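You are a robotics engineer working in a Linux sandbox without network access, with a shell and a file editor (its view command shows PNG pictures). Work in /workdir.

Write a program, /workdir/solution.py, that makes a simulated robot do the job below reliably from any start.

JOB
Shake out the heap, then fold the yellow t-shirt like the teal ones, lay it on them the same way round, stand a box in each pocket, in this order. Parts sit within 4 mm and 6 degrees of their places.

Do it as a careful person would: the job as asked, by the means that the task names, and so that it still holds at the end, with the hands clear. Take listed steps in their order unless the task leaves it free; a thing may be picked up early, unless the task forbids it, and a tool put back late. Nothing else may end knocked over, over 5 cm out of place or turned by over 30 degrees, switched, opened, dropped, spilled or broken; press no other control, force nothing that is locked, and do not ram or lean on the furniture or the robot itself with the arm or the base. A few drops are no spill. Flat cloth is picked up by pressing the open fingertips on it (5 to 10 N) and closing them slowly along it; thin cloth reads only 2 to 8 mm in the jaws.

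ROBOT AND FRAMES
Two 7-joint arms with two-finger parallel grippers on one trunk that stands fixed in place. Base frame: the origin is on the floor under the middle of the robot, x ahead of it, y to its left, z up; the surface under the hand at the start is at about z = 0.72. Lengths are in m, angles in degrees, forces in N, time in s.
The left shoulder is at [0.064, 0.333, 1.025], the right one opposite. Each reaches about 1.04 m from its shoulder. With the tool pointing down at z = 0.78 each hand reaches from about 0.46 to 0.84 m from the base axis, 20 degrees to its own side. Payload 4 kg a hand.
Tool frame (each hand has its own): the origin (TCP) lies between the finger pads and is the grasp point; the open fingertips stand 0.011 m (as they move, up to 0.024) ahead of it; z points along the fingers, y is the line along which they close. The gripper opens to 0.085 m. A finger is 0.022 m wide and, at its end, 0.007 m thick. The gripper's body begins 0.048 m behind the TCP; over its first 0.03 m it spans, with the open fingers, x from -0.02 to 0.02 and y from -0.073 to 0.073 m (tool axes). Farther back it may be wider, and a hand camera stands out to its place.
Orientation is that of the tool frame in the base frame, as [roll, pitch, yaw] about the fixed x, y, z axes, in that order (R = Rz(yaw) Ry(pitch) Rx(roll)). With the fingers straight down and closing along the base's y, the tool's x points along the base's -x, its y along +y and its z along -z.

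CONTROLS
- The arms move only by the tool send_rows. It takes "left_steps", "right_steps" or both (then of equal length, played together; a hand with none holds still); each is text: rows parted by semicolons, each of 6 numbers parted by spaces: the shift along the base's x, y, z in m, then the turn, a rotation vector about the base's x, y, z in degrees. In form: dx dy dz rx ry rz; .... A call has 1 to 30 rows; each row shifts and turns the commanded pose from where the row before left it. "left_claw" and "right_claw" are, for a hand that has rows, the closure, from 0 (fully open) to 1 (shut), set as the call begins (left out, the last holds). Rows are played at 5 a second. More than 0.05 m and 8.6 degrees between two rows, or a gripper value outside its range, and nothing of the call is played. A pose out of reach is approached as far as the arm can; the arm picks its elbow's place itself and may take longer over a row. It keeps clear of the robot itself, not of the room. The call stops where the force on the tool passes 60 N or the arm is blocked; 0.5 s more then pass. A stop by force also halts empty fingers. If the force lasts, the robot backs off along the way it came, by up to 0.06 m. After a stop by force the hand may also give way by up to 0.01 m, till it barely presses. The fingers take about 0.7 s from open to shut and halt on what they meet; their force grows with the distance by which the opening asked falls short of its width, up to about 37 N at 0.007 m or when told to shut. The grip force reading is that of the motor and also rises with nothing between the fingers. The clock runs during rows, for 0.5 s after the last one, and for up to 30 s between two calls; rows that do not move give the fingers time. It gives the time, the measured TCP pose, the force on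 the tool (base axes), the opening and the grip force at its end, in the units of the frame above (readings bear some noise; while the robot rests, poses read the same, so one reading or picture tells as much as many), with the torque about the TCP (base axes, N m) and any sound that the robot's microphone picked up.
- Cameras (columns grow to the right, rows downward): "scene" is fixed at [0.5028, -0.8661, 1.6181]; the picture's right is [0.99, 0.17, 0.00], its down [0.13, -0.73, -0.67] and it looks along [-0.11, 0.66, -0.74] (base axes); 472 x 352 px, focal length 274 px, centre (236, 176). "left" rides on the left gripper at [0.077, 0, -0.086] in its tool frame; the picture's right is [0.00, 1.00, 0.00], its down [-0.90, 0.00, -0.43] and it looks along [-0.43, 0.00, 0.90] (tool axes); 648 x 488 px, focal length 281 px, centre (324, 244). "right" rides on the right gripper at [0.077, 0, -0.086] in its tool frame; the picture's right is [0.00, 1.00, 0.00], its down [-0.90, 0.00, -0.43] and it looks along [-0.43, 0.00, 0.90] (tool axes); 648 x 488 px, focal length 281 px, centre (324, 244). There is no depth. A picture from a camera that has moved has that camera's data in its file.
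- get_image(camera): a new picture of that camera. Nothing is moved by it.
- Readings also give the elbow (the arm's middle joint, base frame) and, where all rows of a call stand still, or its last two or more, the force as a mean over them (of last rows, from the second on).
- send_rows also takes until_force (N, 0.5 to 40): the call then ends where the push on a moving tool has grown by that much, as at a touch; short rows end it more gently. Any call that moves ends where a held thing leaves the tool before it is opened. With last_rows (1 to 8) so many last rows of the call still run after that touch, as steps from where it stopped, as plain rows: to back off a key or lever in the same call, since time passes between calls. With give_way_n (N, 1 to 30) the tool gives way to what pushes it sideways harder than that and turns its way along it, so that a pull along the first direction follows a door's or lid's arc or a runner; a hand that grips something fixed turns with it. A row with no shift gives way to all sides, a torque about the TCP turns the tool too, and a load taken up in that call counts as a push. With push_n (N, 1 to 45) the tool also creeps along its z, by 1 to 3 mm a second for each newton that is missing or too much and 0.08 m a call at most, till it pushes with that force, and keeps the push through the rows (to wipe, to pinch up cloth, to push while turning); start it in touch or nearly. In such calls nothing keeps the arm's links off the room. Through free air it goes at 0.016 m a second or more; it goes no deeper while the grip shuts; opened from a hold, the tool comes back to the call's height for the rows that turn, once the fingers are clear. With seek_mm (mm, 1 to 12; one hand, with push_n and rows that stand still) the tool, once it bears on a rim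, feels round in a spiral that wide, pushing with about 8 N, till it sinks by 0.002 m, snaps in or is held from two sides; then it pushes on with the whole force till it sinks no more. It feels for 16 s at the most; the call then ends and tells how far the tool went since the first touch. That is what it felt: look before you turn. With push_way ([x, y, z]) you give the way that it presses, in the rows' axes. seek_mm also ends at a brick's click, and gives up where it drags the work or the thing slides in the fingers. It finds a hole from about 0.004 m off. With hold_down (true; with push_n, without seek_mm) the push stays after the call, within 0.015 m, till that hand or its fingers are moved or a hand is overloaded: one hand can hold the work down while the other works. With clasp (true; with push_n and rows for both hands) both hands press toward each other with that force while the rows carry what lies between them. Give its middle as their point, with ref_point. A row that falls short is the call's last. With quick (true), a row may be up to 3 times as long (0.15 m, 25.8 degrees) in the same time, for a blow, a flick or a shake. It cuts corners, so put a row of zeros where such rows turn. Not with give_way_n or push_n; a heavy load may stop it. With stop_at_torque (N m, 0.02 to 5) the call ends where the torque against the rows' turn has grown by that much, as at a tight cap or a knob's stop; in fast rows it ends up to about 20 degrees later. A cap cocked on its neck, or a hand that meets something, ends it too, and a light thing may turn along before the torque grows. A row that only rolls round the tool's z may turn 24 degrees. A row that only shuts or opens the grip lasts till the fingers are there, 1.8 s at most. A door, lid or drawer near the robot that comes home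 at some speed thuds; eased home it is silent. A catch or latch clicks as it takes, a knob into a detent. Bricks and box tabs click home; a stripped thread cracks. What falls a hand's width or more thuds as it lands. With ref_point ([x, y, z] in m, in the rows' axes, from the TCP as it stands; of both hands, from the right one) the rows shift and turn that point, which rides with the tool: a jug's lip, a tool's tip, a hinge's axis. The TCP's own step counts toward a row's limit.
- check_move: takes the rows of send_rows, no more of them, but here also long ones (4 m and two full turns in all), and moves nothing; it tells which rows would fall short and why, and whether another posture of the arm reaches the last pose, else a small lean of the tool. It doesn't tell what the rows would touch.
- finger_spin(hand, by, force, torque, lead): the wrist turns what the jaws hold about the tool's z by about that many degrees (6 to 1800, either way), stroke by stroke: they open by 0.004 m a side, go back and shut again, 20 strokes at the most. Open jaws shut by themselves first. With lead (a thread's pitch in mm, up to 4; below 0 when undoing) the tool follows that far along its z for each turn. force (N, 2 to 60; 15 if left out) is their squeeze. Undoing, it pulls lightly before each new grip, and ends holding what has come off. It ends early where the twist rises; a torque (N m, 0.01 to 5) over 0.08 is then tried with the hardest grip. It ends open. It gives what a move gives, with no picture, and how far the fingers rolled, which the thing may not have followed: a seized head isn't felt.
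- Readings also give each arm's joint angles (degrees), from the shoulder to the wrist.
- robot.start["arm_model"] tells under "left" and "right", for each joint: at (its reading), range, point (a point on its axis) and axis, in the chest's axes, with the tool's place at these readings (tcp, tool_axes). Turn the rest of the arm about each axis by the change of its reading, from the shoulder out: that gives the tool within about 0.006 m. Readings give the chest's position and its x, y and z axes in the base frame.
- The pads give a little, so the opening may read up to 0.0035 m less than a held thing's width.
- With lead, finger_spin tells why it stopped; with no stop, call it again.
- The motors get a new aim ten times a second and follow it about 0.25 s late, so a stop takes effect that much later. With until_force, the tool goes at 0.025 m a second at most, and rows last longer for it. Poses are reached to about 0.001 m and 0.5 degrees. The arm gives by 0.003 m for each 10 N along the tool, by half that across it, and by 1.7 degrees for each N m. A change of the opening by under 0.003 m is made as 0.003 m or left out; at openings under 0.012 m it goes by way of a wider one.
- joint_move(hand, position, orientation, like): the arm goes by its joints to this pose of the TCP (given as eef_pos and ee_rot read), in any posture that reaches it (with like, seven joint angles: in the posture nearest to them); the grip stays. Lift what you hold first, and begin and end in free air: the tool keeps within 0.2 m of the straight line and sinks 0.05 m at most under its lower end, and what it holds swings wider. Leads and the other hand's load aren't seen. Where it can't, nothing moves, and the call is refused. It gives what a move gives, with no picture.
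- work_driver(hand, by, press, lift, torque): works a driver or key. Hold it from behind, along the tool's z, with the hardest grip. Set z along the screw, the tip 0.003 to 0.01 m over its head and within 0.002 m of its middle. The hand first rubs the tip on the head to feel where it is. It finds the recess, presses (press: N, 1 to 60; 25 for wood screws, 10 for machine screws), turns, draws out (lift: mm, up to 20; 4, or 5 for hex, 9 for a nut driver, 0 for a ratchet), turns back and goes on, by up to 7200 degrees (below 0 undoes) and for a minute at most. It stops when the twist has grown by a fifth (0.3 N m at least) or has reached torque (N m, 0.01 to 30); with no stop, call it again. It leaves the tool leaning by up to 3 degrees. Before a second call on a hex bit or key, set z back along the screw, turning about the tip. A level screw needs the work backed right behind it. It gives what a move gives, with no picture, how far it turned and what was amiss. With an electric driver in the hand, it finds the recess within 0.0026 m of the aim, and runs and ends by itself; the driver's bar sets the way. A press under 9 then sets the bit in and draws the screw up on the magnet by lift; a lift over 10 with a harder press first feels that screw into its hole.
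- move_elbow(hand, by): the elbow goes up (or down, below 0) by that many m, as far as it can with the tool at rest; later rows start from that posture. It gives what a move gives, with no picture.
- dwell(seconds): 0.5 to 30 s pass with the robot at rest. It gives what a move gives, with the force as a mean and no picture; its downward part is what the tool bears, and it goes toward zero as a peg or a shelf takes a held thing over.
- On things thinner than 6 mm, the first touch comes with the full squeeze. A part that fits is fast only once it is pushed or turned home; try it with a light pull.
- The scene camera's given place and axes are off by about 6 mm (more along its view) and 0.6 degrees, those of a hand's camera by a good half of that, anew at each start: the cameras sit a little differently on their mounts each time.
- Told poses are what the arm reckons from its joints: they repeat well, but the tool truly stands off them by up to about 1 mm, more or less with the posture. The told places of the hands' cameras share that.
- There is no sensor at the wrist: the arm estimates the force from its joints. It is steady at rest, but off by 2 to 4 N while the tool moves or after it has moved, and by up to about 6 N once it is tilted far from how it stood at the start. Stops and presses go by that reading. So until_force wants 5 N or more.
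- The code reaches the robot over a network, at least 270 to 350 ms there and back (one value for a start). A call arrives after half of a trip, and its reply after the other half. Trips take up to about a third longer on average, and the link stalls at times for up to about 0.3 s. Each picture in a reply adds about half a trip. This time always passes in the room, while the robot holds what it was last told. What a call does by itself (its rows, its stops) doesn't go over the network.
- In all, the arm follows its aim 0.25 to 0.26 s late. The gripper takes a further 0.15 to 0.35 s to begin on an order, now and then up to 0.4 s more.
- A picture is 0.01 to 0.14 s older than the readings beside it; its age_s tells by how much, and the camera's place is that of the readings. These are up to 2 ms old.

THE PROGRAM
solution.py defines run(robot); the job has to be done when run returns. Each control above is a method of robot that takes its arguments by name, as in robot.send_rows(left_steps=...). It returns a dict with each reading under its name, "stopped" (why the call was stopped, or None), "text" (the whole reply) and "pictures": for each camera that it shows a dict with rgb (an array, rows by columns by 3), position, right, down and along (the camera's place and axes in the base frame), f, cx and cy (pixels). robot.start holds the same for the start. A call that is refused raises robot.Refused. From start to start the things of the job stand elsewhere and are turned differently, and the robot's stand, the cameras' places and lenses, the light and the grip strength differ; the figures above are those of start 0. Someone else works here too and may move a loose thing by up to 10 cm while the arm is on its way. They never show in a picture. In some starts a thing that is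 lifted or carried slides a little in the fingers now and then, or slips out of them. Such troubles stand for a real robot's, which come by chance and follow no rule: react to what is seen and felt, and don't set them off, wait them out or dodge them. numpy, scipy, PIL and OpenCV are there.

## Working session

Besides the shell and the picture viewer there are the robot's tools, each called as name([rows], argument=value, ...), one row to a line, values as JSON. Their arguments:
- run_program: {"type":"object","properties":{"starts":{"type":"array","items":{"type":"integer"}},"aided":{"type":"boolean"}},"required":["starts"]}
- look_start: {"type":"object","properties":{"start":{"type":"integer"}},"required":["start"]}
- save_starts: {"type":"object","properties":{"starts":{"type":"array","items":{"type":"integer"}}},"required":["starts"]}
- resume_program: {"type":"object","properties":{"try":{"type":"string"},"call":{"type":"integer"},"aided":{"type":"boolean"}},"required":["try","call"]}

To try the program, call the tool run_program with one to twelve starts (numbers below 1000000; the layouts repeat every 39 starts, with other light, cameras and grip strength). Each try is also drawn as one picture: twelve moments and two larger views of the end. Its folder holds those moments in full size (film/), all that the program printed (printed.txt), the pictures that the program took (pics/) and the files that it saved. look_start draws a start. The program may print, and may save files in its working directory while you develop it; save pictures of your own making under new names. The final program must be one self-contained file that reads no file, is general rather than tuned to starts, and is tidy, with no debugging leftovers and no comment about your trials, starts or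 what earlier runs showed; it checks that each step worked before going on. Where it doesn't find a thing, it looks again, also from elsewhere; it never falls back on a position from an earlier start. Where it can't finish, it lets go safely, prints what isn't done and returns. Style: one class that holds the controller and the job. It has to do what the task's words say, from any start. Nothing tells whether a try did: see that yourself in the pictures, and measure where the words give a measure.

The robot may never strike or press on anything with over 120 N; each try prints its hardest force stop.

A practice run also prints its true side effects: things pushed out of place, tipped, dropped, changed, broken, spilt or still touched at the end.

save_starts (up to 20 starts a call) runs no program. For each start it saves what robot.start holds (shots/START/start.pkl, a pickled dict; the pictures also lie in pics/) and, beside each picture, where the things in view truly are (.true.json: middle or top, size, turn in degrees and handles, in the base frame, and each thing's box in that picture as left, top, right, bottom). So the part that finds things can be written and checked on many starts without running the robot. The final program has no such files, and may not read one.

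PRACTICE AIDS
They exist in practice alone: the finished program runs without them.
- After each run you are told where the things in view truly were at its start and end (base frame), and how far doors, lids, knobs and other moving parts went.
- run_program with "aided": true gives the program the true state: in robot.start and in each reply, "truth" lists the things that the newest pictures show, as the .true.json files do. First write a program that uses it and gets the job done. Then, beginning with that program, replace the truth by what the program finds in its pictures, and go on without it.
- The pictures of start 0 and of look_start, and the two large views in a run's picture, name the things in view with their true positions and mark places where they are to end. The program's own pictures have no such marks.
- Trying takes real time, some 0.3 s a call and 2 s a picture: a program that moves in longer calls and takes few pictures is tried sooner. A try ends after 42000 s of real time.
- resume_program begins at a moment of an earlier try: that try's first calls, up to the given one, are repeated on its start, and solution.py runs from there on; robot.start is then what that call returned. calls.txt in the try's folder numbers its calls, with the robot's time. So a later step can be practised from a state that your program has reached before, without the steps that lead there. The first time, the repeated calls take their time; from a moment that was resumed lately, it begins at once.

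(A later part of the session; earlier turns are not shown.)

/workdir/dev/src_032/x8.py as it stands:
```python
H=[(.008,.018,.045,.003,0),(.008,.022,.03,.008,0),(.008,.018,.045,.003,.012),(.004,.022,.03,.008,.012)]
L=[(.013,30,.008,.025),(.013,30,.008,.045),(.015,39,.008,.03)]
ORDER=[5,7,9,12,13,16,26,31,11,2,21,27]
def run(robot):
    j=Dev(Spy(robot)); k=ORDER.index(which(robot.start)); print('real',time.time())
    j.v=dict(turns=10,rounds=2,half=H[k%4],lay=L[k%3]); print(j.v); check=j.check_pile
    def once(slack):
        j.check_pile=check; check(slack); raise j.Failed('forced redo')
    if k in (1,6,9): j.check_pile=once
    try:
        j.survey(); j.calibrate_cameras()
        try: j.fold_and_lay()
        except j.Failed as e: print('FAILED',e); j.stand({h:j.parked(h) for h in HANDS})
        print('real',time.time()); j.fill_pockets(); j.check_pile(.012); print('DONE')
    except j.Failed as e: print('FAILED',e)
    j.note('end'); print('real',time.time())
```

```bash
cd /workdir; cat dev/src/c_see.py dev/src/z_dev.py dev/src/x8.py; cat dev/mk.sh dev/ed.py
```

```text
    # ------------------------------------------------------------------ measuring pockets and boxes

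    @staticmethod
    def read(image, pixels):
        """A one-channel image's values at any array of pixels."""
        return ndimage.map_coordinates(image, [pixels[..., 1], pixels[..., 0]], order=1, mode="nearest")

    @staticmethod
    def in_view(picture, pixels, rows=CLEAR_ROWS):
        return (pixels.min(-1) > 2) & (pixels[..., 0] < 2 * picture.cx - 3) & (pixels[..., 1] < rows)

    def edge_pixels(self, picture, points, along, inside):
        """Where points on edges appear, and the ways across these edges, away from inside."""
        pixels = self.project(picture, points)
        normals = (self.project(picture, points + 0.001 * along) - pixels)[..., ::-1] * [1, -1]
        normals *= np.sign(((pixels - self.project(picture, inside)) * normals).sum(-1, keepdims=True))
        return pixels, normals / (np.linalg.norm(normals, axis=-1, keepdims=True) + 1e-9)

    def fit_edges(self, pictures, shade, model, spread, reaches):
        """Changes a model, by about `spread` at most, till its edges lie where a shade of the pictures
        falls off. Returns the change, and the share of the edges that were found in their places."""
        change, share = np.zeros(len(spread)), 0.0
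        for reach in reaches:
            steps, found = np.arange(-reach, reach + 0.1, 0.25), []
            for picture in pictures:
                pixels, normals, used = model(change, picture)
                values = self.read(getattr(picture, shade), pixels[:, None] + steps[:, None] * normals[:, None])
                fall = -4 * ndimage.gaussian_filter1d(values, 2, order=1, mode="nearest")
                peak = np.argmax(fall * (1 - 0.5 * (steps / reach) ** 2), axis=1)
                found.append((pixels + steps[peak, None] * normals, normals, used, used & (fall.max(1) > 0.02)))

            def misses(c):
                return np.concatenate([((model(c, picture)[0] - pixels) * normals).sum(1)[clear]
                                       for picture, (pixels, normals, _, clear) in zip(pictures, found)])

            change = least_squares(lambda c: np.r_[misses(c), 0.5 * c / spread], change, x_scale=spread,
                                   loss="cauchy", f_scale=reach / 3, max_nfev=15).x
            share = (abs(misses(change)) < 1).sum() / max(sum(used.sum() for _, _, used, _ in found), 1)
        return change, share

    def pockets(self, block):
        """The middles of the pockets' floors. A block is x, y, z and yaw."""
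        return block[:3] - POCKET_DEPTH * Z + POCKETS @ self.upright(block[3]).T

    @staticmethod
    def upright(yaw):
        return Rotation.from_euler("z", yaw, degrees=True).as_matrix()

    def rim_edges(self, picture, block):
        """The edges of the block's grey top. Beyond each lies a darker wall, or else a paler floor."""
        axes = self.upright(block[3])
        outward = np.repeat([X, -X, Y, -Y], 5, axis=0)
        along = np.cross(Z, outward)
        ring = outward / 2 + along * np.tile(np.linspace(-0.36, 0.36, 5), 4)[:, None]
        points = block[:3] + np.vstack([*(POCKETS[:, None] + ring * POCKET), BLOCK_MIDDLE + ring * BLOCK]) @ axes.T
        beyond = np.vstack([-outward] * len(POCKETS) + [outward]) @ axes.T
        wall = ((picture.position - points) * beyond).sum(1, keepdims=True) / (picture.position[2] - block[2])
        pixels, normals = self.edge_pixels(picture, points, np.cross(Z, beyond), points - 0.01 * beyond * np.sign(wall))
        hidden = sum(self.read(picture.orange, pixels + step * normals) for step in (-4, 0, 4)) > 0
        return pixels, normals, self.in_view(picture, pixels) & ~hidden & (abs(wall[:, 0] - 0.035) > 0.045)

    def refit_block(self, pictures, block, spread, reaches):
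        change, share = self.fit_edges(pictures, "brightness", lambda c, p: self.rim_edges(p, block + c),
                                       np.array([spread, spread, 0.0005, 300 * spread]), reaches)
        return block + change, share

    def find_block(self, picture, near, yaw):
        """The block's rough place: where its pockets are pale, or hold boxes, and all round them is dark."""
        points, colour = self.top_view(picture, self.at(near, POCKET_RIM), 0.25)
        pale = np.minimum(ndimage.uniform_filter(colour[..., 0], 4), 0.9)

        def beside(image, offset):
            return np.roll(image, -np.round(offset[:2] / 0.002).astype(int), (0, 1))

        options = []
        for turned in yaw + np.arange(-15, 16, 3.0):
            axes = self.upright(turned)
            hole = np.min([pale - (beside(pale, d) + beside(pale, -d)) / 2 for d in (axes * (POCKET / 2 + 0.009)).T[:2]], 0)
            score = np.sum([np.minimum(beside(hole, middle), 0.25) for middle in POCKETS @ axes.T], 0)
            score = ndimage.uniform_filter(score, 5)
            options.append((score.max(), np.r_[points.reshape(-1, 3)[score.argmax()], turned]))
        score, block = max(options, key=lambda option: option[0])
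        return block if score > 0.8 else None

    def box_edges(self, picture, centre, axes, rows=CLEAR_ROWS):
        """Points on the edges of a box, or of many, and which of them lie on its outline."""
        sides = np.array([np.roll([0, a, b], k) for k in range(3) for a in (1, -1) for b in (1, -1)]).repeat(5, 0)
        along = 1.0 - abs(sides)
        points = (sides / 2 + along * np.tile(np.linspace(-0.4, 0.4, 5), 12)[:, None]) * (BOX - 2 * BOX_ROUNDING)
        centre, turned = centre[..., None, :], np.swapaxes(axes, -1, -2)
        facing = ((picture.position - centre) @ axes * sides > BOX / 2).sum(-1)
        points = centre + points @ turned
        pixels, normals = self.edge_pixels(picture, points, along @ turned, centre)
        pixels += normals * BOX_ROUNDING * picture.f / ((points - picture.position) @ picture.along)[..., None]
        sunk = (points - self.block[:3]) @ self.upright(self.block[3]) - BLOCK_MIDDLE
        sunk = (abs(sunk) < BLOCK / 2)[..., :2].all(-1) & (sunk[..., 2] < 0.003)
        return pixels, normals, (facing == 1) & ~sunk & self.in_view(picture, pixels, rows)

    def refit_box(self, pictures, box, spread, reaches=(6, 4, 2, 2), rows=CLEAR_ROWS):
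        """The box moved onto its outline in the pictures; spread is in m and degrees, in its own axes."""
        def moved(change):
            return (box.centre + box.axes @ change[:3],
                    box.axes @ Rotation.from_rotvec(change[3:], degrees=True).as_matrix())

        change, share = self.fit_edges(pictures, "unprinted", lambda c, p: self.box_edges(p, *moved(c), rows),
                                       np.array(spread, float), reaches)
        centre, axes = moved(change)
        return SimpleNamespace(centre=centre, axes=axes, share=share)

    def resting(self, yaws, tilts=(90,)):
        """The axes of a box that stands, or is tipped onto its back or its side, at each yaw."""
        rests = Rotation.from_rotvec([0 * X] + [tilt * way for tilt in tilts for way in (X, Y)], degrees=True).as_matrix()
        return np.array([self.upright(yaw) @ rest for rest in rests for yaw in yaws])

    def find_box(self, pictures, foot):
        """The box whose outline fits the pictures best near a point on the surface, or None.
        On the block it may hang in a pocket at any slant."""
        ticks = np.arange(-0.021, 0.022, 0.003)
        lifts, tilts = ((0, -0.012), (90, 25, -25, 55, -55)) if foot[2] == POCKET_RIM else ((0.002,), (90,))
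        places = foot + np.stack(np.meshgrid(ticks, ticks, lifts), -1).reshape(-1, 3)
        masks = [ndimage.gaussian_filter(picture.orange, 1) for picture in pictures]
        guesses = []
        for axes in self.resting(range(0, 180, 12), tilts):
            centres, score = places + abs(axes[2]) @ BOX / 2 * Z, 0
            for picture, mask in zip(pictures, masks):
                pixels, normals, used = self.box_edges(picture, centres, axes)
                step = 2 * self.read(mask, pixels - 3 * normals) - self.read(mask, pixels + 3 * normals)
                score = score + (step * used).sum(1) / np.maximum(used.sum(1), 20)
            guesses.append((score.max(), SimpleNamespace(centre=centres[score.argmax()], axes=axes)))
        guesses.sort(key=lambda guess: -guess[0])
        box = max((self.refit_box(pictures, guess, [0.005] * 3 + [6] * 3) for _, guess in guesses[:5]),
                  key=lambda box: box.share)
        if self.top_sign(pictures, box) < (0 if box.axes[2, 2] < 0.7 else -0.5):
            box.axes = box.axes * [1, -1, -1]
        return box if box.share > 0.5 else None

    def top_sign(self, pictures, box):
        """Above zero where the print is the right way up: the stack of wafers on a broad face
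        narrows upward, and the barcode on a narrow face is at the bottom."""
        marks = {0: [(0, u, v) for u in (-0.005, 0, 0.005) for v in (-0.022, -0.019)],
                 1: [(u, 0, v) for u, v in ((-0.01, -0.007), (-0.01, -0.004), (0.01, -0.007), (0.01, -0.004),
                                            (-0.003, 0.012), (0.003, 0.012))]}
        signs = []
        for picture in pictures:
            view = self.unit(picture.position - box.centre) @ box.axes
            k = int(abs(view[1]) > abs(view[0]))
            face = np.array(marks[k]) + np.sign(view[k]) * BOX[k] / 2 * np.eye(3)[k]
            pale, plain = (self.read(picture.redness, self.project(picture, box.centre + face * flip @ box.axes.T)).mean()
                           for flip in ([1, 1, 1], [1, 1, -1]))
            signs.append((plain - pale) / (plain + pale + 0.1) * (abs(view[k]) > 0.3))
        return np.mean(signs)

    def orange(self, pictures, points):
        """Which points are orange in every picture that shows them, glare aside, and in half of them at least."""
        shown, red, other = np.zeros((3,) + points.shape[:-1])
        for picture in pictures:
            pixels = self.project(picture, points)
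            inside, orange = self.in_view(picture, pixels), self.read(picture.orange, pixels) > 0.5
            shown += inside
            red += inside & orange
            other += inside & ~orange & (self.read(picture.glare, pixels) < 0.5)
        return (shown > 1) & (2 * red >= shown) & (other == 0)

import time
_LOG=open('log.txt','w')
def print(*a):
    _LOG.write(' '.join(str(x) for x in a)+'\n'); _LOG.flush()
KEYS={(-0.047, 0.536): 0, (0.01, 0.445): 1, (0.2, 0.506): 2, (0.042, 0.401): 3, (0.012, 0.524): 4, (0.072, 0.533): 5, (-0.071, 0.522): 6, (-0.01, 0.455): 7, (0.005, 0.472): 8, (0.039, 0.489): 9, (0.009, 0.47): 10, (0.063, 0.451): 11, (0.074, 0.523): 12, (0.065, 0.47): 13, (-0.041, 0.434): 14, (0.039, 0.44): 15, (-0.017, 0.471): 16, (0.019, 0.491): 17, (-0.008, 0.472): 18, (0.05, 0.449): 19, (0.041, 0.488): 20, (-0.079, 0.208): 21, (-0.003, 0.499): 22, (0.087, 0.497): 23, (0.002, 0.47): 24, (0.026, 0.421): 25, (-0.032, 0.334): 26, (0.015, 0.464): 27, (0.08, 0.499): 28, (0.066, 0.458): 29, (-0.003, 0.545): 30, (-0.051, 0.468): 31, (0.115, 0.452): 32, (0.021, 0.519): 33, (0.071, 0.527): 34, (0.058, 0.494): 35, (0.021, 0.497): 36, (-0.029, 0.523): 37, (0.0, 0.448): 38}
class Spy:
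    def __init__(s,r): s.r=r; s.start=r.start; s.Refused=r.Refused; s.n=0; s.cloth=True; s.truth=r.start.get('truth')
    def __getattr__(s,k):
        def f(**a):
            s.n+=1; o=getattr(s.r,k)(**a)
            if k=='get_image':
                s.truth=o.get('truth'); T=[t for t in s.truth or [] if t['name'].startswith('yellow')]
                T and s.cloth and print('  #%d pic'%s.n,a['camera'],'open',T[0]['lies_open'],'top',T[0]['top_z'],'mid',T[0]['centre'],'size',np.linalg.norm(np.diff(np.array(T[0]['corners'])[:3,:2],axis=0),axis=1).round(3),'neck',T[0]['neck'],*([T[0]['corners']] if T[0]['top_z']>.78 and T[0]['lies_open']>.22 else []))
            else:
                odd=[q[:60] for q in o if 'out of reach' in q or 'short' in q]
                if odd or o['stopped'] and 'as was asked' not in o['stopped']: print('  #%d !!'%s.n,odd,(o['stopped'] or '')[:90],*[np.round(o[h+'_joint angles']).astype(int).tolist() for h in HANDS])
            return o
        return f
class Dev(Job):
    def fill_pockets(s): s.robot.cloth=False; Job.fill_pockets(s); s.robot.cloth=True
    def peek(s,c='left'): print('  #%d peek'%(s.robot.n+1)); s.robot.get_image(camera=c)
    def note(s,tag):
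        o=s.now; print('#%d t=%.0f'%(s.robot.n,o['time']),tag,*['| %s %s F%s gap %.4f j%s'%(h[0],np.round(s.pose(h)*[1e3,1e3,1e3,1,1,1]).astype(int).tolist(),np.round(o[h+'_wrist_force']).astype(int).tolist(),o[h+'_finger_gap'],np.round(o[h+'_joint angles'][2::2]+o[h+'_joint angles'][5:6]).astype(int).tolist()) for h in HANDS if o[h+'_finger_gap']<0.075])
    def held(s,prior,box,grasp):
        import pickle
        T=[t for t in s.robot.truth or [] if t['name']=='wafer cube box']; q=min(T,key=lambda q:np.linalg.norm(q['centre']-box.centre)) if T else None
        s.dump=getattr(s,'dump',[])+[dict(n=s.robot.n,prior=prior,box=box,grasp=SimpleNamespace(**vars(grasp)),pose=s.pose('right'),true=q,mount=s.mount['right'],block=s.block)]; pickle.dump(s.dump,open('held.pkl','wb'))
        R=s.frame(s.pose('right')[3:])
        s.note(f"held {((box.centre-prior.centre)@R*1e3).round(1)} {Rotation.from_matrix(R.T@box.axes@prior.axes.T@R).as_rotvec(degrees=True).round(0)} {box.share:.2f} "+(f"err {((box.centre-q['centre'])@R*1e3).round(1)} tilt {np.degrees(np.arccos(box.axes[2,2])):.0f}/{q['tilt']}" if q else ''))
    def report(s,box,cost,grasp,goal):
        T=[t for t in s.robot.truth or [] if t['name']=='wafer cube box']; e=''
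        if T: q=min(T,key=lambda q:np.linalg.norm(q['centre']-box.centre)); e='err %s yaw %d truetilt %d'%(((box.centre-q['centre'])*1e3).round(1),s.wrap(s.azimuth(box.axes[:,0])-q['yaw'],180),q['tilt'])
        print('box',box.centre.round(3),'tilt %d share %.2f'%(np.degrees(np.arccos(box.axes[2,2])),box.share),e,'cost %.0f'%cost,*([] if goal is None else [goal.pocket,round(grasp.width,3),*[np.round(s.as_pose(*s.tool_for(b,grasp))*[1e3,1e3,1e3,1,1,1]).astype(int).tolist() for b in (box,goal)]]))
def which(o): return min(KEYS.items(),key=lambda kv:abs(kv[0][0]-o['left_eef_pos'][1])+abs(kv[0][1]-o['right_eef_pos'][0]))[1]
def resumed(robot,tx,ty,**v):
    j=Dev(Spy(robot)); j.v=v; j.collar=X; j.pile=np.array([tx+0.052,ty+0.003,PILE_TOP]); front=j.pile[0]-0.255
    j.near=float(np.clip(0.31,front+0.005,front+0.04)); j.area=np.array([j.near+.22,np.clip(0.2,j.pile[1]+0.41,j.pile[1]+0.45),TABLE]); return j
H=[(.013,.018,.045,.003,0),(.013,.018,.045,.003,.012)]
L=[(.013,30,.008,.045,.012),(.015,30,.005,.05,.02),(.013,18,.006,.045,.012)]
ORDER=[5,7,9,12,13,16,26,31,11,2,21,27]
def run(robot):
    j=Dev(Spy(robot)); k=(ORDER+[which(robot.start)]).index(which(robot.start)); print('real',time.time())
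    j.v=dict(turns=6,rounds=1,half=H[k%2],lay=L[k%3]); print(j.v)
    try:
        j.survey(); j.calibrate_cameras()
        try: j.fold_and_lay()
        except j.Failed as e: print('FAILED',e); j.stand({h:j.parked(h) for h in HANDS})
        print('real',time.time()); j.fill_pockets(); print('BOXES'); j.check_pile(.012); print('DONE')
    except j.Failed as e: print('FAILED',e)
    j.note('end'); print('real',time.time())
#!/bin/bash
cd /workdir/dev/src; cat "$@" > /workdir/solution.py; python3 -m py_compile /workdir/solution.py
def sub(p,a,b):
    s=open(p).read(); assert s.count(a)==1,(p,a,s.count(a)); open(p,'w').write(s.replace(a,b))
def between(p,a,b,new):
    s=open(p).read(); i=s.index(a); j=s.index(b,i) if b else len(s); open(p,'w').write(s[:i]+new+s[j:])
A,B,C,D,ZD=('/workdir/dev/src/'+n for n in ('a_core.py','b_cloth.py','c_see.py','d_boxes.py','z_dev.py'))
```

```bash
cd /workdir; for s in 5 7 9 12 13 16 26 31 11 2 21 27; do echo "=== $s"; grep -v "press\|pinched\|stretch\|hanging\|calib\|reset\|pic \|peek\|held\|rim\|hover\|above\|sits\|^box\|pockets\| v \|badge\|pile \[\|spin\|half\|laid" runs/033_start$s/log.txt | sed 's/| [lr] \[.*//' | cut -c1-170; done
```

```text
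=== 5
real 1798866244.4196837
#26 t=64 state [] area=0.029 up=None 
#36 t=97 state ['drag'] area=0.055 up=None 
#49 t=131 state ['drag', 'ends'] area=0.100 up=False neck=0.0013 miss=0.011 skew=0.02 cover=0.721 reach=-0.259 0.230
#61 t=162 state ['drag', 'ends', 'hem'] area=0.137 up=False neck=0.0009 miss=0.011 skew=0.00 cover=0.990 reach=-0.202 0.211
#61 t=162 flat lack=0.008 bent=-0.028
#89 t=257 packet [0.483 0.147 0.733] -180 L=0.211 W=0.186 filled=0.96 u=-0.006 d=0.029 room=0.008
#96 t=276 packet [0.499 0.054 0.733] 4 L=0.211 W=0.188 filled=0.95 u=-0.006 d=0.029 room=0.008
#114 t=322 packet [ 0.617 -0.28   0.779] 4 L=0.211 W=0.192 filled=0.93 u=-0.006 d=0.037 room=0.002
real 1798869608.7222052
BOXES
#372 t=762 packet [ 0.617 -0.28   0.779] 4 L=0.211 W=0.192 filled=0.93 u=-0.006 d=0.037 room=0.002
DONE
#372 t=762 end
real 1798870084.3891137
=== 7
real 1798866260.3445773
#26 t=64 state [] area=0.029 up=None 
#36 t=97 state ['drag'] area=0.052 up=None 
#49 t=131 state ['drag', 'ends'] area=0.099 up=False neck=0.0012 miss=0.009 skew=0.02 cover=0.716 reach=-0.253 0.250
#61 t=167 state ['drag', 'ends', 'hem'] area=0.134 up=False neck=0.0013 miss=0.005 skew=0.01 cover=0.991 reach=-0.188 0.198
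#61 t=167 flat lack=0.010 bent=0.014
#93 t=267 packet [0.328 0.089 0.733] 176 L=0.215 W=0.189 filled=0.94 u=0.000 d=0.045 room=-0.005
#99 t=284 packet [ 0.423 -0.003  0.733] 3 L=0.202 W=0.189 filled=0.96 u=0.001 d=0.039 room=-0.004
#117 t=335 packet [ 0.518 -0.378  0.779] 1 L=0.205 W=0.188 filled=0.96 u=-0.002 d=0.039 room=-0.002
real 1798869533.480694
  #192 !! ['right hand out of reach, approached as far as the arm can']  [-47, 14, -30, 87, 7, 80, -7] [-45, -2, -51, 145, 17, 25, -50]
  #208 !! ['right hand out of reach, approached as far as the arm can']  [-49, 14, -32, 87, 8, 80, -8] [-2, 1, -46, 145, 32, 31, -68]
  #243 !! ['right hand out of reach, approached as far as the arm can']  [-49, 14, -32, 87, 8, 80, -8] [8, 0, -9, 146, 32, 28, -88]
  #259 !! ['right hand out of reach, approached as far as the arm can']  [-49, 14, -32, 87, 8, 80, -8] [41, 0, -10, 145, 30, 34, -75]
  #275 !! [] stopped in row 3 (right hand): the force on the tool passed its limit at 156 N (the readin [-49, 14, -32, 87, 8, 80, -8] [-19, 66, 25, 35, -24, 92, -38]
a move was stopped: stopped in row 3 (right hand): the force on the tool passed its limit at 156 N (the readings are from after the stop); the commanded pose is now the m
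  #276 !! [] stopped in row 2 (right hand): the arm was blocked (hand on something outside); the comman [-49, 14, -32, 87, 8, 80, -8] [-19, 65, 24, 36, -24, 94, -37]
  #294 !! ['right hand out of reach, approached as far as the arm can']  [-49, 14, -32, 87, 8, 80, -8] [86, 0, 39, 145, 30, 33, -86]
  #310 !! [] stopped in row 3 (right hand): the force on the tool passed its limit at 80 N (the reading [-49, 14, -32, 87, 7, 80, -8] [-20, 64, 21, 37, -21, 90, -38]
a move was stopped: stopped in row 3 (right hand): the force on the tool passed its limit at 80 N (the readings are from after the stop); the commanded pose is now the me
  #314 !! ['right hand out of reach, approached as far as the arm can']  [-49, 14, -32, 87, 7, 81, -8] [-70, 21, -104, 145, 53, 47, -106]
  #330 !! ['right hand out of reach, approached as far as the arm can']  [-49, 14, -32, 87, 7, 80, -8] [21, 0, -20, 145, 28, 29, -78]
  #436 !! ['right hand out of reach, approached as far as the arm can']  [-48, 14, -31, 87, 7, 80, -8] [-63, 12, -90, 145, 47, 39, -102]
BOXES
#443 t=1074 packet [ 0.518 -0.378  0.779] 1 L=0.205 W=0.188 filled=0.96 u=-0.001 d=0.041 room=-0.002
DONE
#443 t=1074 end
real 1798870277.9661305
=== 9
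real 1798866243.5754013
#27 t=71 state [] area=0.029 up=None 
#37 t=105 state ['drag'] area=0.054 up=None 
#50 t=137 state ['drag', 'ends'] area=0.101 up=False neck=0.0014 miss=0.009 skew=0.02 cover=0.743 reach=-0.254 0.254
#62 t=173 state ['drag', 'ends', 'hem'] area=0.133 up=False neck=0.0020 miss=0.007 skew=0.00 cover=0.992 reach=-0.183 0.192
#62 t=173 flat lack=0.006 bent=0.014
#91 t=256 packet [0.405 0.146 0.733] 179 L=0.219 W=0.194 filled=0.92 u=-0.013 d=0.024 room=0.023
#97 t=274 packet [0.437 0.05  0.733] 5 L=0.220 W=0.196 filled=0.92 u=-0.012 d=0.021 room=0.027
#115 t=323 packet [ 0.519 -0.274  0.779] -1 L=0.216 W=0.195 filled=0.91 u=-0.012 d=0.030 room=0.017
real 1798869262.1722362
  #132 !! ['right hand out of reach, approached as far as the arm can']  [-16, 17, 24, 82, -6, 82, 7] [-45, 31, -86, 145, 61, 66, -158]
  #192 !! ['right hand out of reach, approached as far as the arm can']  [-16, 17, 24, 82, -6, 82, 7] [-67, 18, -100, 145, 50, 38, -64]
  #265 !! ['right hand out of reach, approached as far as the arm can']  [-17, 17, 24, 82, -6, 82, 7] [-57, 17, -100, 145, 48, 38, -92]
  #295 !! ['right hand out of reach, approached as far as the arm can']  [-17, 17, 24, 82, -6, 82, 7] [17, -2, -15, 145, 23, 30, -49]
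  #332 !! ['right hand out of reach, approached as far as the arm can']  [-17, 17, 24, 82, -6, 82, 7] [89, 1, 45, 145, 34, 35, -72]
BOXES
#339 t=800 packet [ 0.519 -0.274  0.779] -1 L=0.216 W=0.194 filled=0.91 u=-0.012 d=0.031 room=0.017
DONE
#339 t=800 end
real 1798869766.1433094
=== 12
real 1798866260.6512458
#26 t=67 state [] area=0.028 up=None 
#36 t=97 state ['drag'] area=0.059 up=None 
#49 t=134 state ['drag', 'ends'] area=0.104 up=False neck=0.0011 miss=0.009 skew=0.00 cover=0.759 reach=-0.253 0.236
#63 t=172 state ['drag', 'ends', 'hem'] area=0.053 up=None 
#75 t=209 state ['drag', 'ends', 'hem', 'drag'] area=0.049 up=None 
#88 t=247 state ['drag', 'ends', 'hem', 'drag', 'ends'] area=0.046 up=None 
FAILED the shirt would not lie flat
real 1798869043.8336372
  #278 !! ['right hand out of reach, approached as far as the arm can']  [-54, 21, -27, 78, 9, 83, -8] [-90, 17, -60, 145, -55, 16, 97]
BOXES
FAILED the shirt does not cover the pile
#370 t=846 end
real 1798869687.2074878
=== 13
real 1798866244.462333
#28 t=83 state [] area=0.028 up=None 
#38 t=114 state ['drag'] area=0.056 up=None 
#51 t=147 state ['drag', 'ends'] area=0.104 up=False neck=0.0012 miss=0.010 skew=0.01 cover=0.761 reach=-0.250 0.252
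#63 t=179 state ['drag', 'ends', 'hem'] area=0.136 up=False neck=0.0008 miss=0.005 skew=0.02 cover=0.997 reach=-0.200 0.199
#63 t=179 flat lack=0.002 bent=-0.011
#91 t=263 packet [0.439 0.134 0.733] -173 L=0.203 W=0.200 filled=0.93 u=-0.019 d=0.033 room=0.005
#97 t=279 packet [0.43  0.093 0.733] -4 L=0.207 W=0.200 filled=0.93 u=-0.020 d=0.030 room=0.012
#116 t=344 packet [ 0.53  -0.226  0.779] 4 L=0.212 W=0.203 filled=0.87 u=-0.011 d=0.045 room=-0.017
the folded shirt is not square and of the pile's size
real 1798869346.301379
  #134 !! ['right hand out of reach, approached as far as the arm can']  [-25, 18, 15, 80, -5, 82, 4] [-41, 11, -55, 145, 37, 51, -126]
  #139 !! ['right hand out of reach, approached as far as the arm can']  [-25, 18, 15, 80, -5, 82, 4] [-77, -3, -14, 145, -26, 34, 44]
  #166 !! ['right hand out of reach, approached as far as the arm can']  [-25, 18, 15, 80, -5, 82, 4] [3, -3, -27, 145, 13, 27, -18]
  #183 !! ['right hand out of reach, approached as far as the arm can']  [-25, 18, 15, 80, -5, 82, 4] [-104, -3, -52, 145, -30, 30, 39]
  #209 !! ['right hand out of reach, approached as far as the arm can']  [-25, 18, 15, 80, -5, 82, 4] [-19, -3, -48, 145, 18, 26, -14]
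  #311 !! ['right hand out of reach, approached as far as the arm can']  [-25, 18, 15, 80, -5, 82, 4] [-101, -5, -24, 145, -24, 38, 40]
  #314 !! ['right hand out of reach, approached as far as the arm can']  [-25, 18, 15, 80, -5, 82, 4] [-58, 25, -86, 145, 50, 62, -143]
  #329 !! [] stopped in row 3 (right hand): the arm was blocked (forearm on something outside); the com [-25, 18, 15, 80, -5, 82, 4] [56, 115, 63, 135, -34, -22, -93]
a move was stopped: stopped in row 3 (right hand): the arm was blocked (forearm on something outside); the commanded pose is now the measured one
  #364 !! [] stopped in row 25 (right hand): the arm was blocked (forearm on something outside); the co [-25, 18, 15, 80, -5, 82, 4] [56, 114, 60, 134, -33, -24, -94]
a move was stopped: stopped in row 25 (right hand): the arm was blocked (forearm on something outside); the commanded pose is now the measured one
  #387 !! ['right hand out of reach, approached as far as the arm can']  [-25, 18, 15, 80, -5, 82, 4] [-5, 13, -30, 145, 32, 53, -139]
  #402 !! [] stopped in row 3 (right hand): the arm was blocked (forearm on something outside); the com [-25, 18, 15, 80, -5, 82, 4] [58, 116, 65, 135, -25, -21, -102]
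a move was stopped: stopped in row 3 (right hand): the arm was blocked (forearm on something outside); the commanded pose is now the measured one
  #437 !! [] stopped in row 25 (right hand): the arm was blocked (forearm on something outside); the co [-25, 18, 15, 80, -5, 82, 4] [54, 112, 59, 135, -42, -28, -86]
a move was stopped: stopped in row 25 (right hand): the arm was blocked (forearm on something outside); the commanded pose is now the measured one
  #474 !! [] stopped in row 7 (right hand): the arm was blocked; the commanded pose is now the measured [-25, 18, 15, 80, -5, 82, 4] [50, 111, 51, 131, -55, -34, -73]
  #475 !! [] stopped in row 2 (right hand): the arm was blocked; the commanded pose is now the measured [-25, 18, 15, 80, -5, 82, 4] [50, 111, 51, 131, -55, -34, -73]
  #478 !! [] stopped in row 6 (right hand): the arm was blocked (forearm on something outside); the com [-25, 18, 15, 80, -5, 82, 4] [50, 111, 51, 132, -55, -35, -73]
  #479 !! [] stopped in row 3 (right hand): the arm was blocked (forearm on something outside); the com [-25, 18, 15, 80, -5, 82, 4] [50, 111, 51, 131, -56, -35, -73]
  #482 !! [] stopped in row 6 (right hand): the arm was blocked; the commanded pose is now the measured [-25, 18, 15, 80, -5, 82, 4] [49, 110, 50, 131, -55, -35, -73]
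  #483 !! [] stopped in row 2 (right hand): the arm was blocked; the commanded pose is now the measured [-25, 18, 15, 80, -5, 82, 4] [50, 111, 50, 131, -56, -35, -73]
  #486 !! [] stopped in row 6 (right hand): the arm was blocked (forearm on something outside); the com [-25, 18, 15, 80, -5, 82, 4] [50, 110, 50, 131, -56, -35, -73]
  #487 !! [] stopped in row 2 (right hand): the arm was blocked; the commanded pose is now the measured [-25, 18, 15, 80, -5, 82, 4] [48, 109, 51, 133, -54, -37, -74]
  #490 !! [] stopped in row 7 (right hand): the arm was blocked (forearm on something outside); the com [-25, 18, 15, 80, -5, 82, 4] [49, 110, 50, 131, -56, -35, -72]
  #491 !! [] stopped in row 2 (right hand): the arm was blocked; the commanded pose is now the measured [-25, 18, 15, 80, -5, 82, 4] [49, 110, 50, 131, -56, -35, -72]
the box would not go down into its place
  #528 !! [] stopped in row 6 (right hand): the arm was blocked (hand on something outside); the comman [-25, 18, 15, 80, -5, 82, 4] [48, 108, 51, 132, -60, -35, -65]
  #529 !! [] stopped in row 5 (right hand): the arm was blocked (hand on something outside); the comman [-25, 18, 15, 80, -5, 82, 4] [50, 109, 51, 130, -64, -33, -64]
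  #532 !! [] stopped in row 5 (right hand): the arm was blocked (forearm on something outside); the com [-25, 18, 15, 80, -5, 82, 4] [50, 110, 51, 130, -64, -33, -63]
  #533 !! [] stopped in row 3 (right hand): the arm was blocked (forearm on something outside); the com [-25, 18, 15, 80, -5, 82, 4] [50, 110, 51, 130, -65, -33, -63]
  #536 !! [] stopped in row 4 (right hand): the arm was blocked (forearm on something outside); the com [-25, 18, 15, 80, -5, 82, 4] [50, 110, 51, 130, -65, -33, -62]
  #537 !! [] stopped in row 4 (right hand): the arm was blocked (forearm on something outside); the com [-25, 18, 15, 80, -5, 82, 4] [50, 110, 51, 130, -66, -33, -62]
  #540 !! [] stopped in row 4 (right hand): the arm was blocked (hand on something outside); the comman [-25, 18, 15, 80, -5, 82, 4] [49, 108, 52, 132, -62, -35, -64]
  #541 !! [] stopped in row 4 (right hand): the arm was blocked; the commanded pose is now the measured [-25, 18, 15, 80, -5, 82, 4] [50, 109, 51, 130, -65, -34, -63]
  #544 !! [] stopped in row 4 (right hand): the arm was blocked (hand on something outside); the comman [-25, 18, 15, 80, -5, 82, 4] [50, 109, 50, 130, -64, -35, -64]
  #545 !! [] stopped in row 4 (right hand): the arm was blocked (hand on something outside); the comman [-25, 18, 15, 80, -5, 82, 4] [50, 110, 50, 130, -66, -34, -63]
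the box would not go down into its place
  #590 !! [] stopped in row 3 (right hand): the arm was blocked (forearm on something outside); the com [-25, 18, 15, 80, -5, 82, 4] [53, 113, 55, 132, -51, -29, -78]
  #591 !! [] stopped in row 3 (right hand): the arm was blocked (forearm on something outside); the com [-25, 18, 15, 80, -5, 82, 4] [54, 113, 55, 132, -52, -28, -78]
  #594 !! [] stopped in row 3 (right hand): the arm was blocked (forearm on something outside); the com [-25, 18, 15, 80, -5, 82, 4] [54, 113, 55, 132, -52, -28, -77]
  #595 !! [] stopped in row 3 (right hand): the arm was blocked (forearm on something outside); the com [-25, 18, 15, 80, -5, 82, 4] [54, 113, 55, 132, -53, -28, -77]
  #598 !! [] stopped in row 4 (right hand): the arm was blocked (forearm on something outside); the com [-25, 18, 15, 80, -5, 82, 4] [53, 113, 55, 132, -52, -29, -77]
  #599 !! [] stopped in row 3 (right hand): the arm was blocked (forearm on something outside); the com [-25, 18, 15, 80, -5, 82, 4] [53, 113, 55, 132, -53, -28, -77]
  #602 !! [] stopped in row 2 (right hand): the arm was blocked (forearm on something outside); the com [-25, 18, 15, 80, -5, 82, 4] [54, 113, 55, 132, -53, -29, -77]
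  #603 !! [] stopped in row 3 (right hand): the arm was blocked (forearm on something outside); the com [-25, 18, 15, 80, -5, 82, 4] [54, 113, 55, 132, -54, -28, -77]
  #606 !! [] stopped in row 4 (right hand): the arm was blocked (forearm on something outside); the com [-25, 18, 15, 80, -5, 82, 4] [52, 111, 55, 133, -50, -31, -78]
  #607 !! [] stopped in row 6 (right hand): the arm was blocked (forearm on something outside); the com [-25, 18, 15, 80, -5, 82, 4] [52, 111, 55, 133, -51, -31, -77]
the box would not go down into its place
  #643 !! [] stopped in row 7 (right hand): the arm was blocked (hand on something outside); the comman [-25, 18, 15, 80, -5, 82, 4] [42, 103, 43, 130, -65, -46, -59]
  #644 !! [] stopped in row 3 (right hand): the arm was blocked (hand on something outside); the comman [-25, 18, 15, 80, -5, 82, 4] [43, 103, 44, 130, -66, -46, -58]
  #647 !! [] stopped in row 7 (right hand): the arm was blocked (hand on something outside); the comman [-25, 18, 15, 80, -5, 82, 4] [42, 103, 44, 130, -65, -46, -58]
  #648 !! [] stopped in row 4 (right hand): the arm was blocked (hand on something outside); the comman [-25, 18, 15, 80, -5, 82, 4] [42, 103, 44, 130, -66, -46, -59]
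  #651 !! [] stopped in row 7 (right hand): the arm was blocked (hand on something outside); the comman [-25, 18, 15, 80, -5, 82, 4] [42, 103, 43, 131, -65, -47, -59]
  #652 !! [] stopped in row 4 (right hand): the arm was blocked (hand on something outside); the comman [-25, 18, 15, 80, -5, 82, 4] [42, 103, 43, 131, -65, -47, -59]
< truncated lines 149-193 >
...-102, 145, 49, 37, -59]
  #933 !! [] stopped in row 8 (right hand): the arm was blocked (hand on something outside); the comman [-25, 18, 15, 80, -5, 82, 4] [65, 109, 57, 132, -42, -14, -83]
  #934 !! [] stopped in row 2 (right hand): the arm was blocked (hand on something outside); the comman [-25, 18, 15, 80, -5, 82, 4] [65, 109, 57, 132, -43, -14, -83]
  #938 !! [] stopped in row 2 (right hand): the arm was blocked (hand on something outside); the comman [-25, 18, 15, 80, -5, 82, 4] [64, 108, 57, 131, -42, -14, -82]
  #941 !! ['right hand out of reach, approached as far as the arm can']  [-25, 18, 15, 80, -5, 82, 4] [-13, 68, -40, 145, -72, -117, -9]
BOXES
FAILED the shirt does not cover the pile
#983 t=2191 end
real 1798871758.0823295
=== 16
real 1798866259.3955812
#26 t=70 state [] area=0.029 up=None 
#36 t=103 state ['drag'] area=0.059 up=None 
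#49 t=138 state ['drag', 'ends'] area=0.106 up=False neck=0.0012 miss=0.009 skew=0.00 cover=0.771 reach=-0.250 0.256
#61 t=174 state ['drag', 'ends', 'hem'] area=0.137 up=False neck=0.0009 miss=0.009 skew=0.01 cover=0.999 reach=-0.192 0.197
#61 t=174 flat lack=-0.003 bent=0.016
#93 t=267 packet [0.425 0.112 0.733] 169 L=0.208 W=0.191 filled=0.95 u=-0.012 d=0.038 room=0.001
#99 t=284 packet [0.498 0.001 0.733] 6 L=0.206 W=0.188 filled=0.96 u=-0.006 d=0.036 room=0.003
#117 t=330 packet [ 0.627 -0.33   0.779] -0 L=0.216 W=0.182 filled=0.93 u=-0.006 d=0.047 room=-0.004
real 1798869432.72545
BOXES
#302 t=642 packet [ 0.628 -0.33   0.779] -1 L=0.217 W=0.182 filled=0.93 u=-0.006 d=0.048 room=-0.005
DONE
#302 t=642 end
real 1798869799.866352
=== 26
real 1798866258.5119867
#26 t=66 state [] area=0.029 up=None 
#36 t=99 state ['drag'] area=0.048 up=None 
#49 t=132 state ['drag', 'ends'] area=0.085 up=False miss=0.011 skew=0.00 cover=0.596 reach=-0.256 0.224
#61 t=164 state ['drag', 'ends', 'hem'] area=0.134 up=False neck=0.0009 miss=0.007 skew=0.03 cover=0.988 reach=-0.198 0.191
#61 t=164 flat lack=0.009 bent=-0.022
#89 t=243 packet [0.429 0.049 0.733] -175 L=0.208 W=0.188 filled=0.96 u=-0.008 d=0.030 room=0.008
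#95 t=261 packet [0.449 0.001 0.733] -8 L=0.212 W=0.182 filled=0.95 u=-0.010 d=0.032 room=0.008
#113 t=310 packet [ 0.579 -0.385  0.779] 9 L=0.213 W=0.190 filled=0.91 u=-0.010 d=0.038 room=-0.001
real 1798869273.7567153
  #276 !! ['right hand out of reach, approached as far as the arm can']  [-5, 12, 23, 89, -5, 80, 5] [-102, -17, -69, 145, -56, 33, 55]
BOXES
#363 t=805 packet [ 0.58  -0.386  0.779] 9 L=0.215 W=0.190 filled=0.90 u=-0.010 d=0.037 room=-0.001
DONE
#363 t=805 end
real 1798869818.9763267
=== 31
real 1798866244.0744834
#27 t=66 state [] area=0.028 up=None 
#37 t=99 state ['drag'] area=0.063 up=None 
#50 t=136 state ['drag', 'ends'] area=0.104 up=False neck=0.0014 miss=0.010 skew=0.01 cover=0.760 reach=-0.252 0.252
#62 t=172 state ['drag', 'ends', 'hem'] area=0.135 up=False neck=0.0009 miss=0.002 skew=0.03 cover=0.992 reach=-0.191 0.202
#62 t=172 flat lack=0.006 bent=0.006
#94 t=269 packet [0.365 0.064 0.733] 173 L=0.213 W=0.192 filled=0.96 u=-0.011 d=0.025 room=0.021
#101 t=288 packet [ 0.385 -0.001  0.733] 2 L=0.213 W=0.196 filled=0.94 u=-0.014 d=0.022 room=0.024
#119 t=335 packet [ 0.459 -0.381  0.779] 6 L=0.217 W=0.195 filled=0.94 u=-0.011 d=0.030 room=0.017
real 1798869522.679948
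  #122 !! ['right hand out of reach, approached as far as the arm can']  [-54, 15, -38, 87, 9, 81, -10] [-38, 20, -87, 145, 52, 54, -131]
  #158 !! ['right hand out of reach, approached as far as the arm can']  [-54, 15, -38, 87, 9, 81, -10] [6, 3, -33, 145, 34, 41, -102]
  #195 !! ['right hand out of reach, approached as far as the arm can']  [-54, 15, -38, 87, 9, 81, -10] [-19, 9, -57, 145, 45, 43, -117]
  #231 !! ['right hand out of reach, approached as far as the arm can']  [-54, 15, -38, 87, 9, 81, -9] [34, 2, 1, 145, 32, 42, -86]
the box has turned too far in the fingers
  #271 !! ['right hand out of reach, approached as far as the arm can']  [-54, 15, -38, 87, 9, 81, -9] [-19, 65, 15, 60, -2, 117, 12]
  #272 !! [] stopped in row 1 (right hand): the arm was blocked (hand on something outside); the comman [-54, 15, -38, 87, 9, 81, -9] [-19, 67, 15, 60, -3, 115, 11]
  #273 !! ['right hand out of reach, approached as far as the arm can']  [-54, 15, -38, 87, 9, 81, -9] [-18, 69, 12, 55, 3, 117, 13]
  #274 !! [] stopped in row 4 (right hand): the arm was blocked (hand on something outside); the comman [-54, 15, -38, 87, 9, 81, -9] [-12, 70, 26, 53, -2, 117, 22]
  #275 !! ['right hand out of reach, approached as far as the arm can'] stopped in row 3 (right hand): the force on the tool changed by as much as was asked; the  [-54, 1
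  #277 !! ['right hand out of reach, approached as far as the arm can']  [-54, 15, -38, 87, 9, 81, -9] [-10, 70, 29, 53, -2, 117, 24]
  #281 !! ['right hand out of reach, approached as far as the arm can']  [-54, 15, -38, 87, 9, 81, -9] [38, 2, 4, 145, 30, 39, -122]
  #323 !! ['right hand out of reach, approached as far as the arm can']  [-54, 15, -37, 87, 9, 81, -9] [32, 0, 4, 146, 30, 37, -114]
  #340 !! ['right hand out of reach, approached as far as the arm can']  [-54, 15, -37, 87, 9, 81, -9] [55, 0, -4, 146, 27, 38, -97]
  #343 !! ['right hand out of reach, approached as far as the arm can']  [-53, 15, -37, 87, 9, 81, -9] [-102, 19, -50, 145, -26, 35, 119]
  #350 !! ['right hand out of reach, approached as far as the arm can']  [-53, 15, -37, 87, 9, 81, -9] [-101, 3, -67, 145, -13, 17, 11]
  #353 !! ['right hand out of reach, approached as far as the arm can']  [-53, 15, -37, 87, 9, 81, -9] [-6, 6, -45, 145, 38, 42, -114]
  #373 !! ['right hand out of reach, approached as far as the arm can']  [-53, 15, -37, 87, 9, 81, -9] [-16, 6, -52, 145, 40, 41, -114]
  #390 !! ['right hand out of reach, approached as far as the arm can']  [-53, 15, -37, 87, 9, 81, -9] [23, -1, -28, 145, 24, 39, -76]
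  #393 !! ['right hand out of reach, approached as far as the arm can']  [-53, 15, -37, 87, 9, 81, -9] [-111, 24, -61, 145, -18, 32, 106]
  #400 !! ['right hand out of reach, approached as far as the arm can']  [-53, 15, -37, 87, 9, 81, -9] [-75, 11, -43, 145, -36, 2, 24]
  #407 !! ['right hand out of reach, approached as far as the arm can']  [-53, 15, -37, 87, 9, 81, -9] [-96, 9, -60, 145, -21, 12, 24]
  #410 !! ['right hand out of reach, approached as far as the arm can']  [-53, 15, -37, 87, 9, 81, -9] [17, 4, -18, 145, 34, 40, -120]
  #428 !! ['right hand out of reach, approached as far as the arm can']  [-53, 15, -37, 87, 9, 81, -9] [-80, -2, -54, 145, -8, 21, -6]
  #431 !! ['right hand out of reach, approached as far as the arm can']  [-53, 15, -37, 87, 9, 81, -9] [1, 3, -35, 145, 33, 41, -112]
  #451 !! ['right hand out of reach, approached as far as the arm can']  [-53, 15, -36, 87, 9, 81, -9] [-19, 6, -54, 145, 39, 41, -125]
  #468 !! ['right hand out of reach, approached as far as the arm can']  [-53, 15, -36, 87, 9, 81, -9] [54, -2, -4, 146, 23, 39, -80]
  #471 !! ['right hand out of reach, approached as far as the arm can']  [-53, 15, -36, 87, 9, 81, -9] [-112, 25, -64, 145, -14, 33, 106]
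  #478 !! ['right hand out of reach, approached as far as the arm can']  [-53, 15, -36, 87, 9, 81, -9] [-100, 1, -63, 145, -12, 19, 24]
  #481 !! ['right hand out of reach, approached as far as the arm can']  [-53, 15, -36, 87, 9, 81, -9] [-10, 7, -56, 145, 36, 49, -109]
  #498 !! ['right hand out of reach, approached as far as the arm can']  [-53, 15, -36, 87, 9, 81, -9] [51, 0, -7, 146, 27, 39, -100]
  #501 !! ['right hand out of reach, approached as far as the arm can']  [-53, 15, -36, 87, 9, 81, -9] [-111, 24, -62, 145, -17, 32, 108]
  #508 !! ['right hand out of reach, approached as far as the arm can']  [-53, 15, -36, 87, 9, 81, -9] [-111, 10, -70, 145, -18, 17, 30]
  #511 !! ['right hand out of reach, approached as far as the arm can']  [-53, 15, -36, 87, 9, 81, -9] [-1, 10, -52, 145, 43, 47, -141]
  #528 !! ['right hand out of reach, approached as far as the arm can']  [-52, 15, -36, 87, 9, 81, -9] [-72, 2, -35, 145, -25, 17, 20]
  #531 !! ['right hand out of reach, approached as far as the arm can']  [-52, 15, -36, 87, 9, 81, -9] [4, 3, -28, 145, 33, 39, -117]
  #548 !! ['right hand out of reach, approached as far as the arm can']  [-52, 15, -36, 87, 9, 81, -9] [17, -1, -28, 145, 24, 36, -78]
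  #551 !! ['right hand out of reach, approached as far as the arm can']  [-52, 15, -36, 87, 9, 81, -9] [-112, 25, -64, 145, -16, 29, 110]
  #558 !! ['right hand out of reach, approached as far as the arm can']  [-52, 15, -36, 87, 9, 81, -9] [-123, 5, -86, 145, -10, 20, 21]
  #561 !! ['right hand out of reach, approached as far as the arm can']  [-52, 15, -36, 87, 9, 81, -9] [-15, 4, -57, 145, 34, 44, -106]
  #578 !! ['right hand out of reach, approached as far as the arm can']  [-52, 15, -36, 87, 8, 81, -9] [-76, 0, -45, 145, -16, 18, 19]
  #581 !! ['right hand out of reach, approached as far as the arm can']  [-52, 15, -36, 87, 8, 81, -9] [8, 4, -31, 145, 36, 41, -101]
  #598 !! ['right hand out of reach, approached as far as the arm can']  [-52, 15, -35, 87, 8, 81, -9] [52, 0, -7, 145, 26, 40, -102]
  #601 !! ['right hand out of reach, approached as far as the arm can']  [-52, 15, -35, 87, 8, 81, -9] [-121, 33, -75, 145, 3, 33, 83]
  #608 !! ['right hand out of reach, approached as far as the arm can']  [-52, 15, -35, 87, 8, 81, -9] [-102, 6, -71, 145, -1, 15, -8]
  #611 !! ['right hand out of reach, approached as far as the arm can']  [-52, 15, -35, 87, 8, 81, -9] [23, 1, -3, 145, 31, 36, -112]
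  #628 !! ['right hand out of reach, approached as far as the arm can']  [-52, 15, -35, 87, 8, 81, -9] [46, 0, -13, 145, 26, 39, -96]
  #631 !! ['right hand out of reach, approached as far as the arm can']  [-52, 15, -35, 87, 8, 81, -8] [-99, 18, -46, 145, -32, 34, 118]
  #638 !! ['right hand out of reach, approached as far as the arm can']  [-52, 15, -35, 87, 8, 81, -8] [-74, 0, -37, 146, -24, 19, 33]
  #641 !! ['right hand out of reach, approached as far as the arm can']  [-52, 15, -35, 87, 8, 81, -8] [-18, 2, -52, 145, 33, 40, -100]
  #658 !! ['right hand out of reach, approached as far as the arm can']  [-52, 15, -35, 87, 8, 81, -8] [66, -1, 11, 146, 25, 38, -107]
  #660 !! ['right hand out of reach, approached as far as the arm can']  [-52, 15, -35, 87, 8, 81, -8] [66, -1, 11, 146, 25, 38, -108]
  #662 !! ['right hand out of reach, approached as far as the arm can']  [-52, 15, -35, 87, 8, 81, -8] [66, -1, 11, 146, 25, 38, -108]
  #669 !! ['right hand out of reach, approached as far as the arm can']  [-52, 15, -35, 87, 8, 81, -8] [-72, 2, -44, 145, -13, 16, 2]
  #672 !! ['right hand out of reach, approached as far as the arm can']  [-52, 15, -35, 87, 8, 81, -8] [27, 8, -19, 145, 39, 43, -132]
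  #690 !! ['right hand out of reach, approached as far as the arm can']  [-52, 15, -35, 87, 8, 81, -8] [-72, 1, -39, 145, -20, 17, 18]
  #693 !! ['right hand out of reach, approached as far as the arm can']  [-52, 15, -35, 87, 8, 81, -8] [16, 1, -14, 145, 31, 37, -100]
  #710 !! ['right hand out of reach, approached as far as the arm can']  [-52, 15, -35, 87, 8, 81, -8] [51, 0, -4, 145, 28, 38, -85]
  #713 !! ['right hand out of reach, approached as far as the arm can']  [-52, 15, -35, 87, 8, 81, -8] [-110, 22, -67, 145, -15, 28, 108]
FAILED not every pocket holds a box
#719 t=1972 end
real 1798871082.1173317
=== 11
real 1798866260.762723
#26 t=65 state [] area=0.029 up=None 
#36 t=99 state ['drag'] area=0.050 up=None 
#49 t=136 state ['drag', 'ends'] area=0.097 up=False neck=0.0011 miss=0.011 skew=0.02 cover=0.700 reach=-0.260 0.235
#61 t=173 state ['drag', 'ends', 'hem'] area=0.136 up=False neck=0.0018 miss=0.008 skew=0.01 cover=0.999 reach=-0.197 0.214
#61 t=173 flat lack=-0.000 bent=0.001
#89 t=265 packet [0.513 0.158 0.733] -180 L=0.211 W=0.198 filled=0.95 u=-0.011 d=0.029 room=0.014
#95 t=283 packet [0.541 0.102 0.733] 3 L=0.211 W=0.200 filled=0.94 u=-0.011 d=0.030 room=0.012
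#113 t=332 packet [ 0.66  -0.224  0.779] -2 L=0.209 W=0.209 filled=0.94 u=-0.012 d=0.037 room=0.007
the folded shirt is not square and of the pile's size
real 1798869567.4019682
BOXES
#300 t=644 packet [ 0.661 -0.224  0.779] -2 L=0.210 W=0.209 filled=0.94 u=-0.013 d=0.037 room=0.007
DONE
#300 t=644 end
real 1798869910.461378
=== 2
real 1798866259.0953243
#26 t=66 state [] area=0.029 up=None 
#36 t=97 state ['drag'] area=0.053 up=None 
#49 t=135 state ['drag', 'ends'] area=0.108 up=False neck=0.0010 miss=0.010 skew=0.00 cover=0.781 reach=-0.250 0.245
#61 t=168 state ['drag', 'ends', 'hem'] area=0.136 up=False neck=0.0019 miss=0.008 skew=0.01 cover=0.996 reach=-0.201 0.194
#61 t=168 flat lack=0.006 bent=-0.003
#94 t=271 packet [0.374 0.315 0.733] -173 L=0.207 W=0.212 filled=0.87 u=0.002 d=0.032 room=0.007
the folded shirt is not square and of the pile's size
real 1798868569.5046551
  #114 !! ['right hand out of reach, approached as far as the arm can']  [-30, 35, 38, 58, -21, 93, 14] [-75, 17, -98, 145, 48, 34, -37]
the box is no longer where it was
BOXES
FAILED the shirt does not cover the pile
#306 t=709 end
real 1798869068.1785483
=== 21
real 1798866243.3785763
#26 t=66 state [] area=0.028 up=None 
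#36 t=95 state ['drag'] area=0.060 up=None 
#49 t=133 state ['drag', 'ends'] area=0.099 up=False miss=0.009 skew=0.00 cover=0.702 reach=-0.253 0.249
#61 t=165 state ['drag', 'ends', 'hem'] area=0.135 up=False neck=0.0023 miss=0.004 skew=0.02 cover=0.987 reach=-0.191 0.201
#61 t=165 flat lack=0.008 bent=-0.003
#89 t=253 packet [ 0.404 -0.146  0.733] -178 L=0.210 W=0.181 filled=0.96 u=-0.006 d=0.025 room=0.017
#95 t=271 packet [ 0.424 -0.12   0.733] -2 L=0.206 W=0.181 filled=0.96 u=-0.008 d=0.033 room=0.007
#118 t=328 packet [ 0.536 -0.585  0.779] 6 L=0.213 W=0.182 filled=0.91 u=-0.009 d=0.036 room=0.007
the shirt does not lie square on the pile
real 1798869555.8962235
BOXES
#396 t=832 packet [ 0.537 -0.585  0.779] 6 L=0.213 W=0.182 filled=0.90 u=-0.009 d=0.036 room=0.008
DONE
#396 t=832 end
real 1798870086.379152
=== 27
real 1798866244.3352556
#26 t=73 state [] area=0.028 up=None 
#36 t=107 state ['drag'] area=0.061 up=None 
#49 t=145 state ['drag', 'ends'] area=0.106 up=False neck=0.0012 miss=0.009 skew=0.00 cover=0.779 reach=-0.246 0.248
#61 t=183 state ['drag', 'ends', 'hem'] area=0.136 up=False neck=0.0011 miss=0.006 skew=0.00 cover=0.996 reach=-0.198 0.198
#61 t=183 flat lack=0.003 bent=-0.007
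#93 t=274 packet [0.418 0.133 0.733] -180 L=0.218 W=0.180 filled=0.94 u=-0.003 d=0.034 room=0.002
#100 t=292 packet [0.444 0.055 0.733] 1 L=0.212 W=0.190 filled=0.93 u=-0.006 d=0.031 room=0.007
#118 t=338 packet [ 0.568 -0.285  0.779] 3 L=0.215 W=0.186 filled=0.93 u=-0.002 d=0.037 room=0.008
real 1798869423.3042667
the box has turned too far in the fingers
BOXES
#366 t=800 packet [ 0.567 -0.283  0.779] 3 L=0.216 W=0.187 filled=0.93 u=-0.001 d=0.039 room=0.008
DONE
#366 t=800 end
real 1798869954.7168791
```

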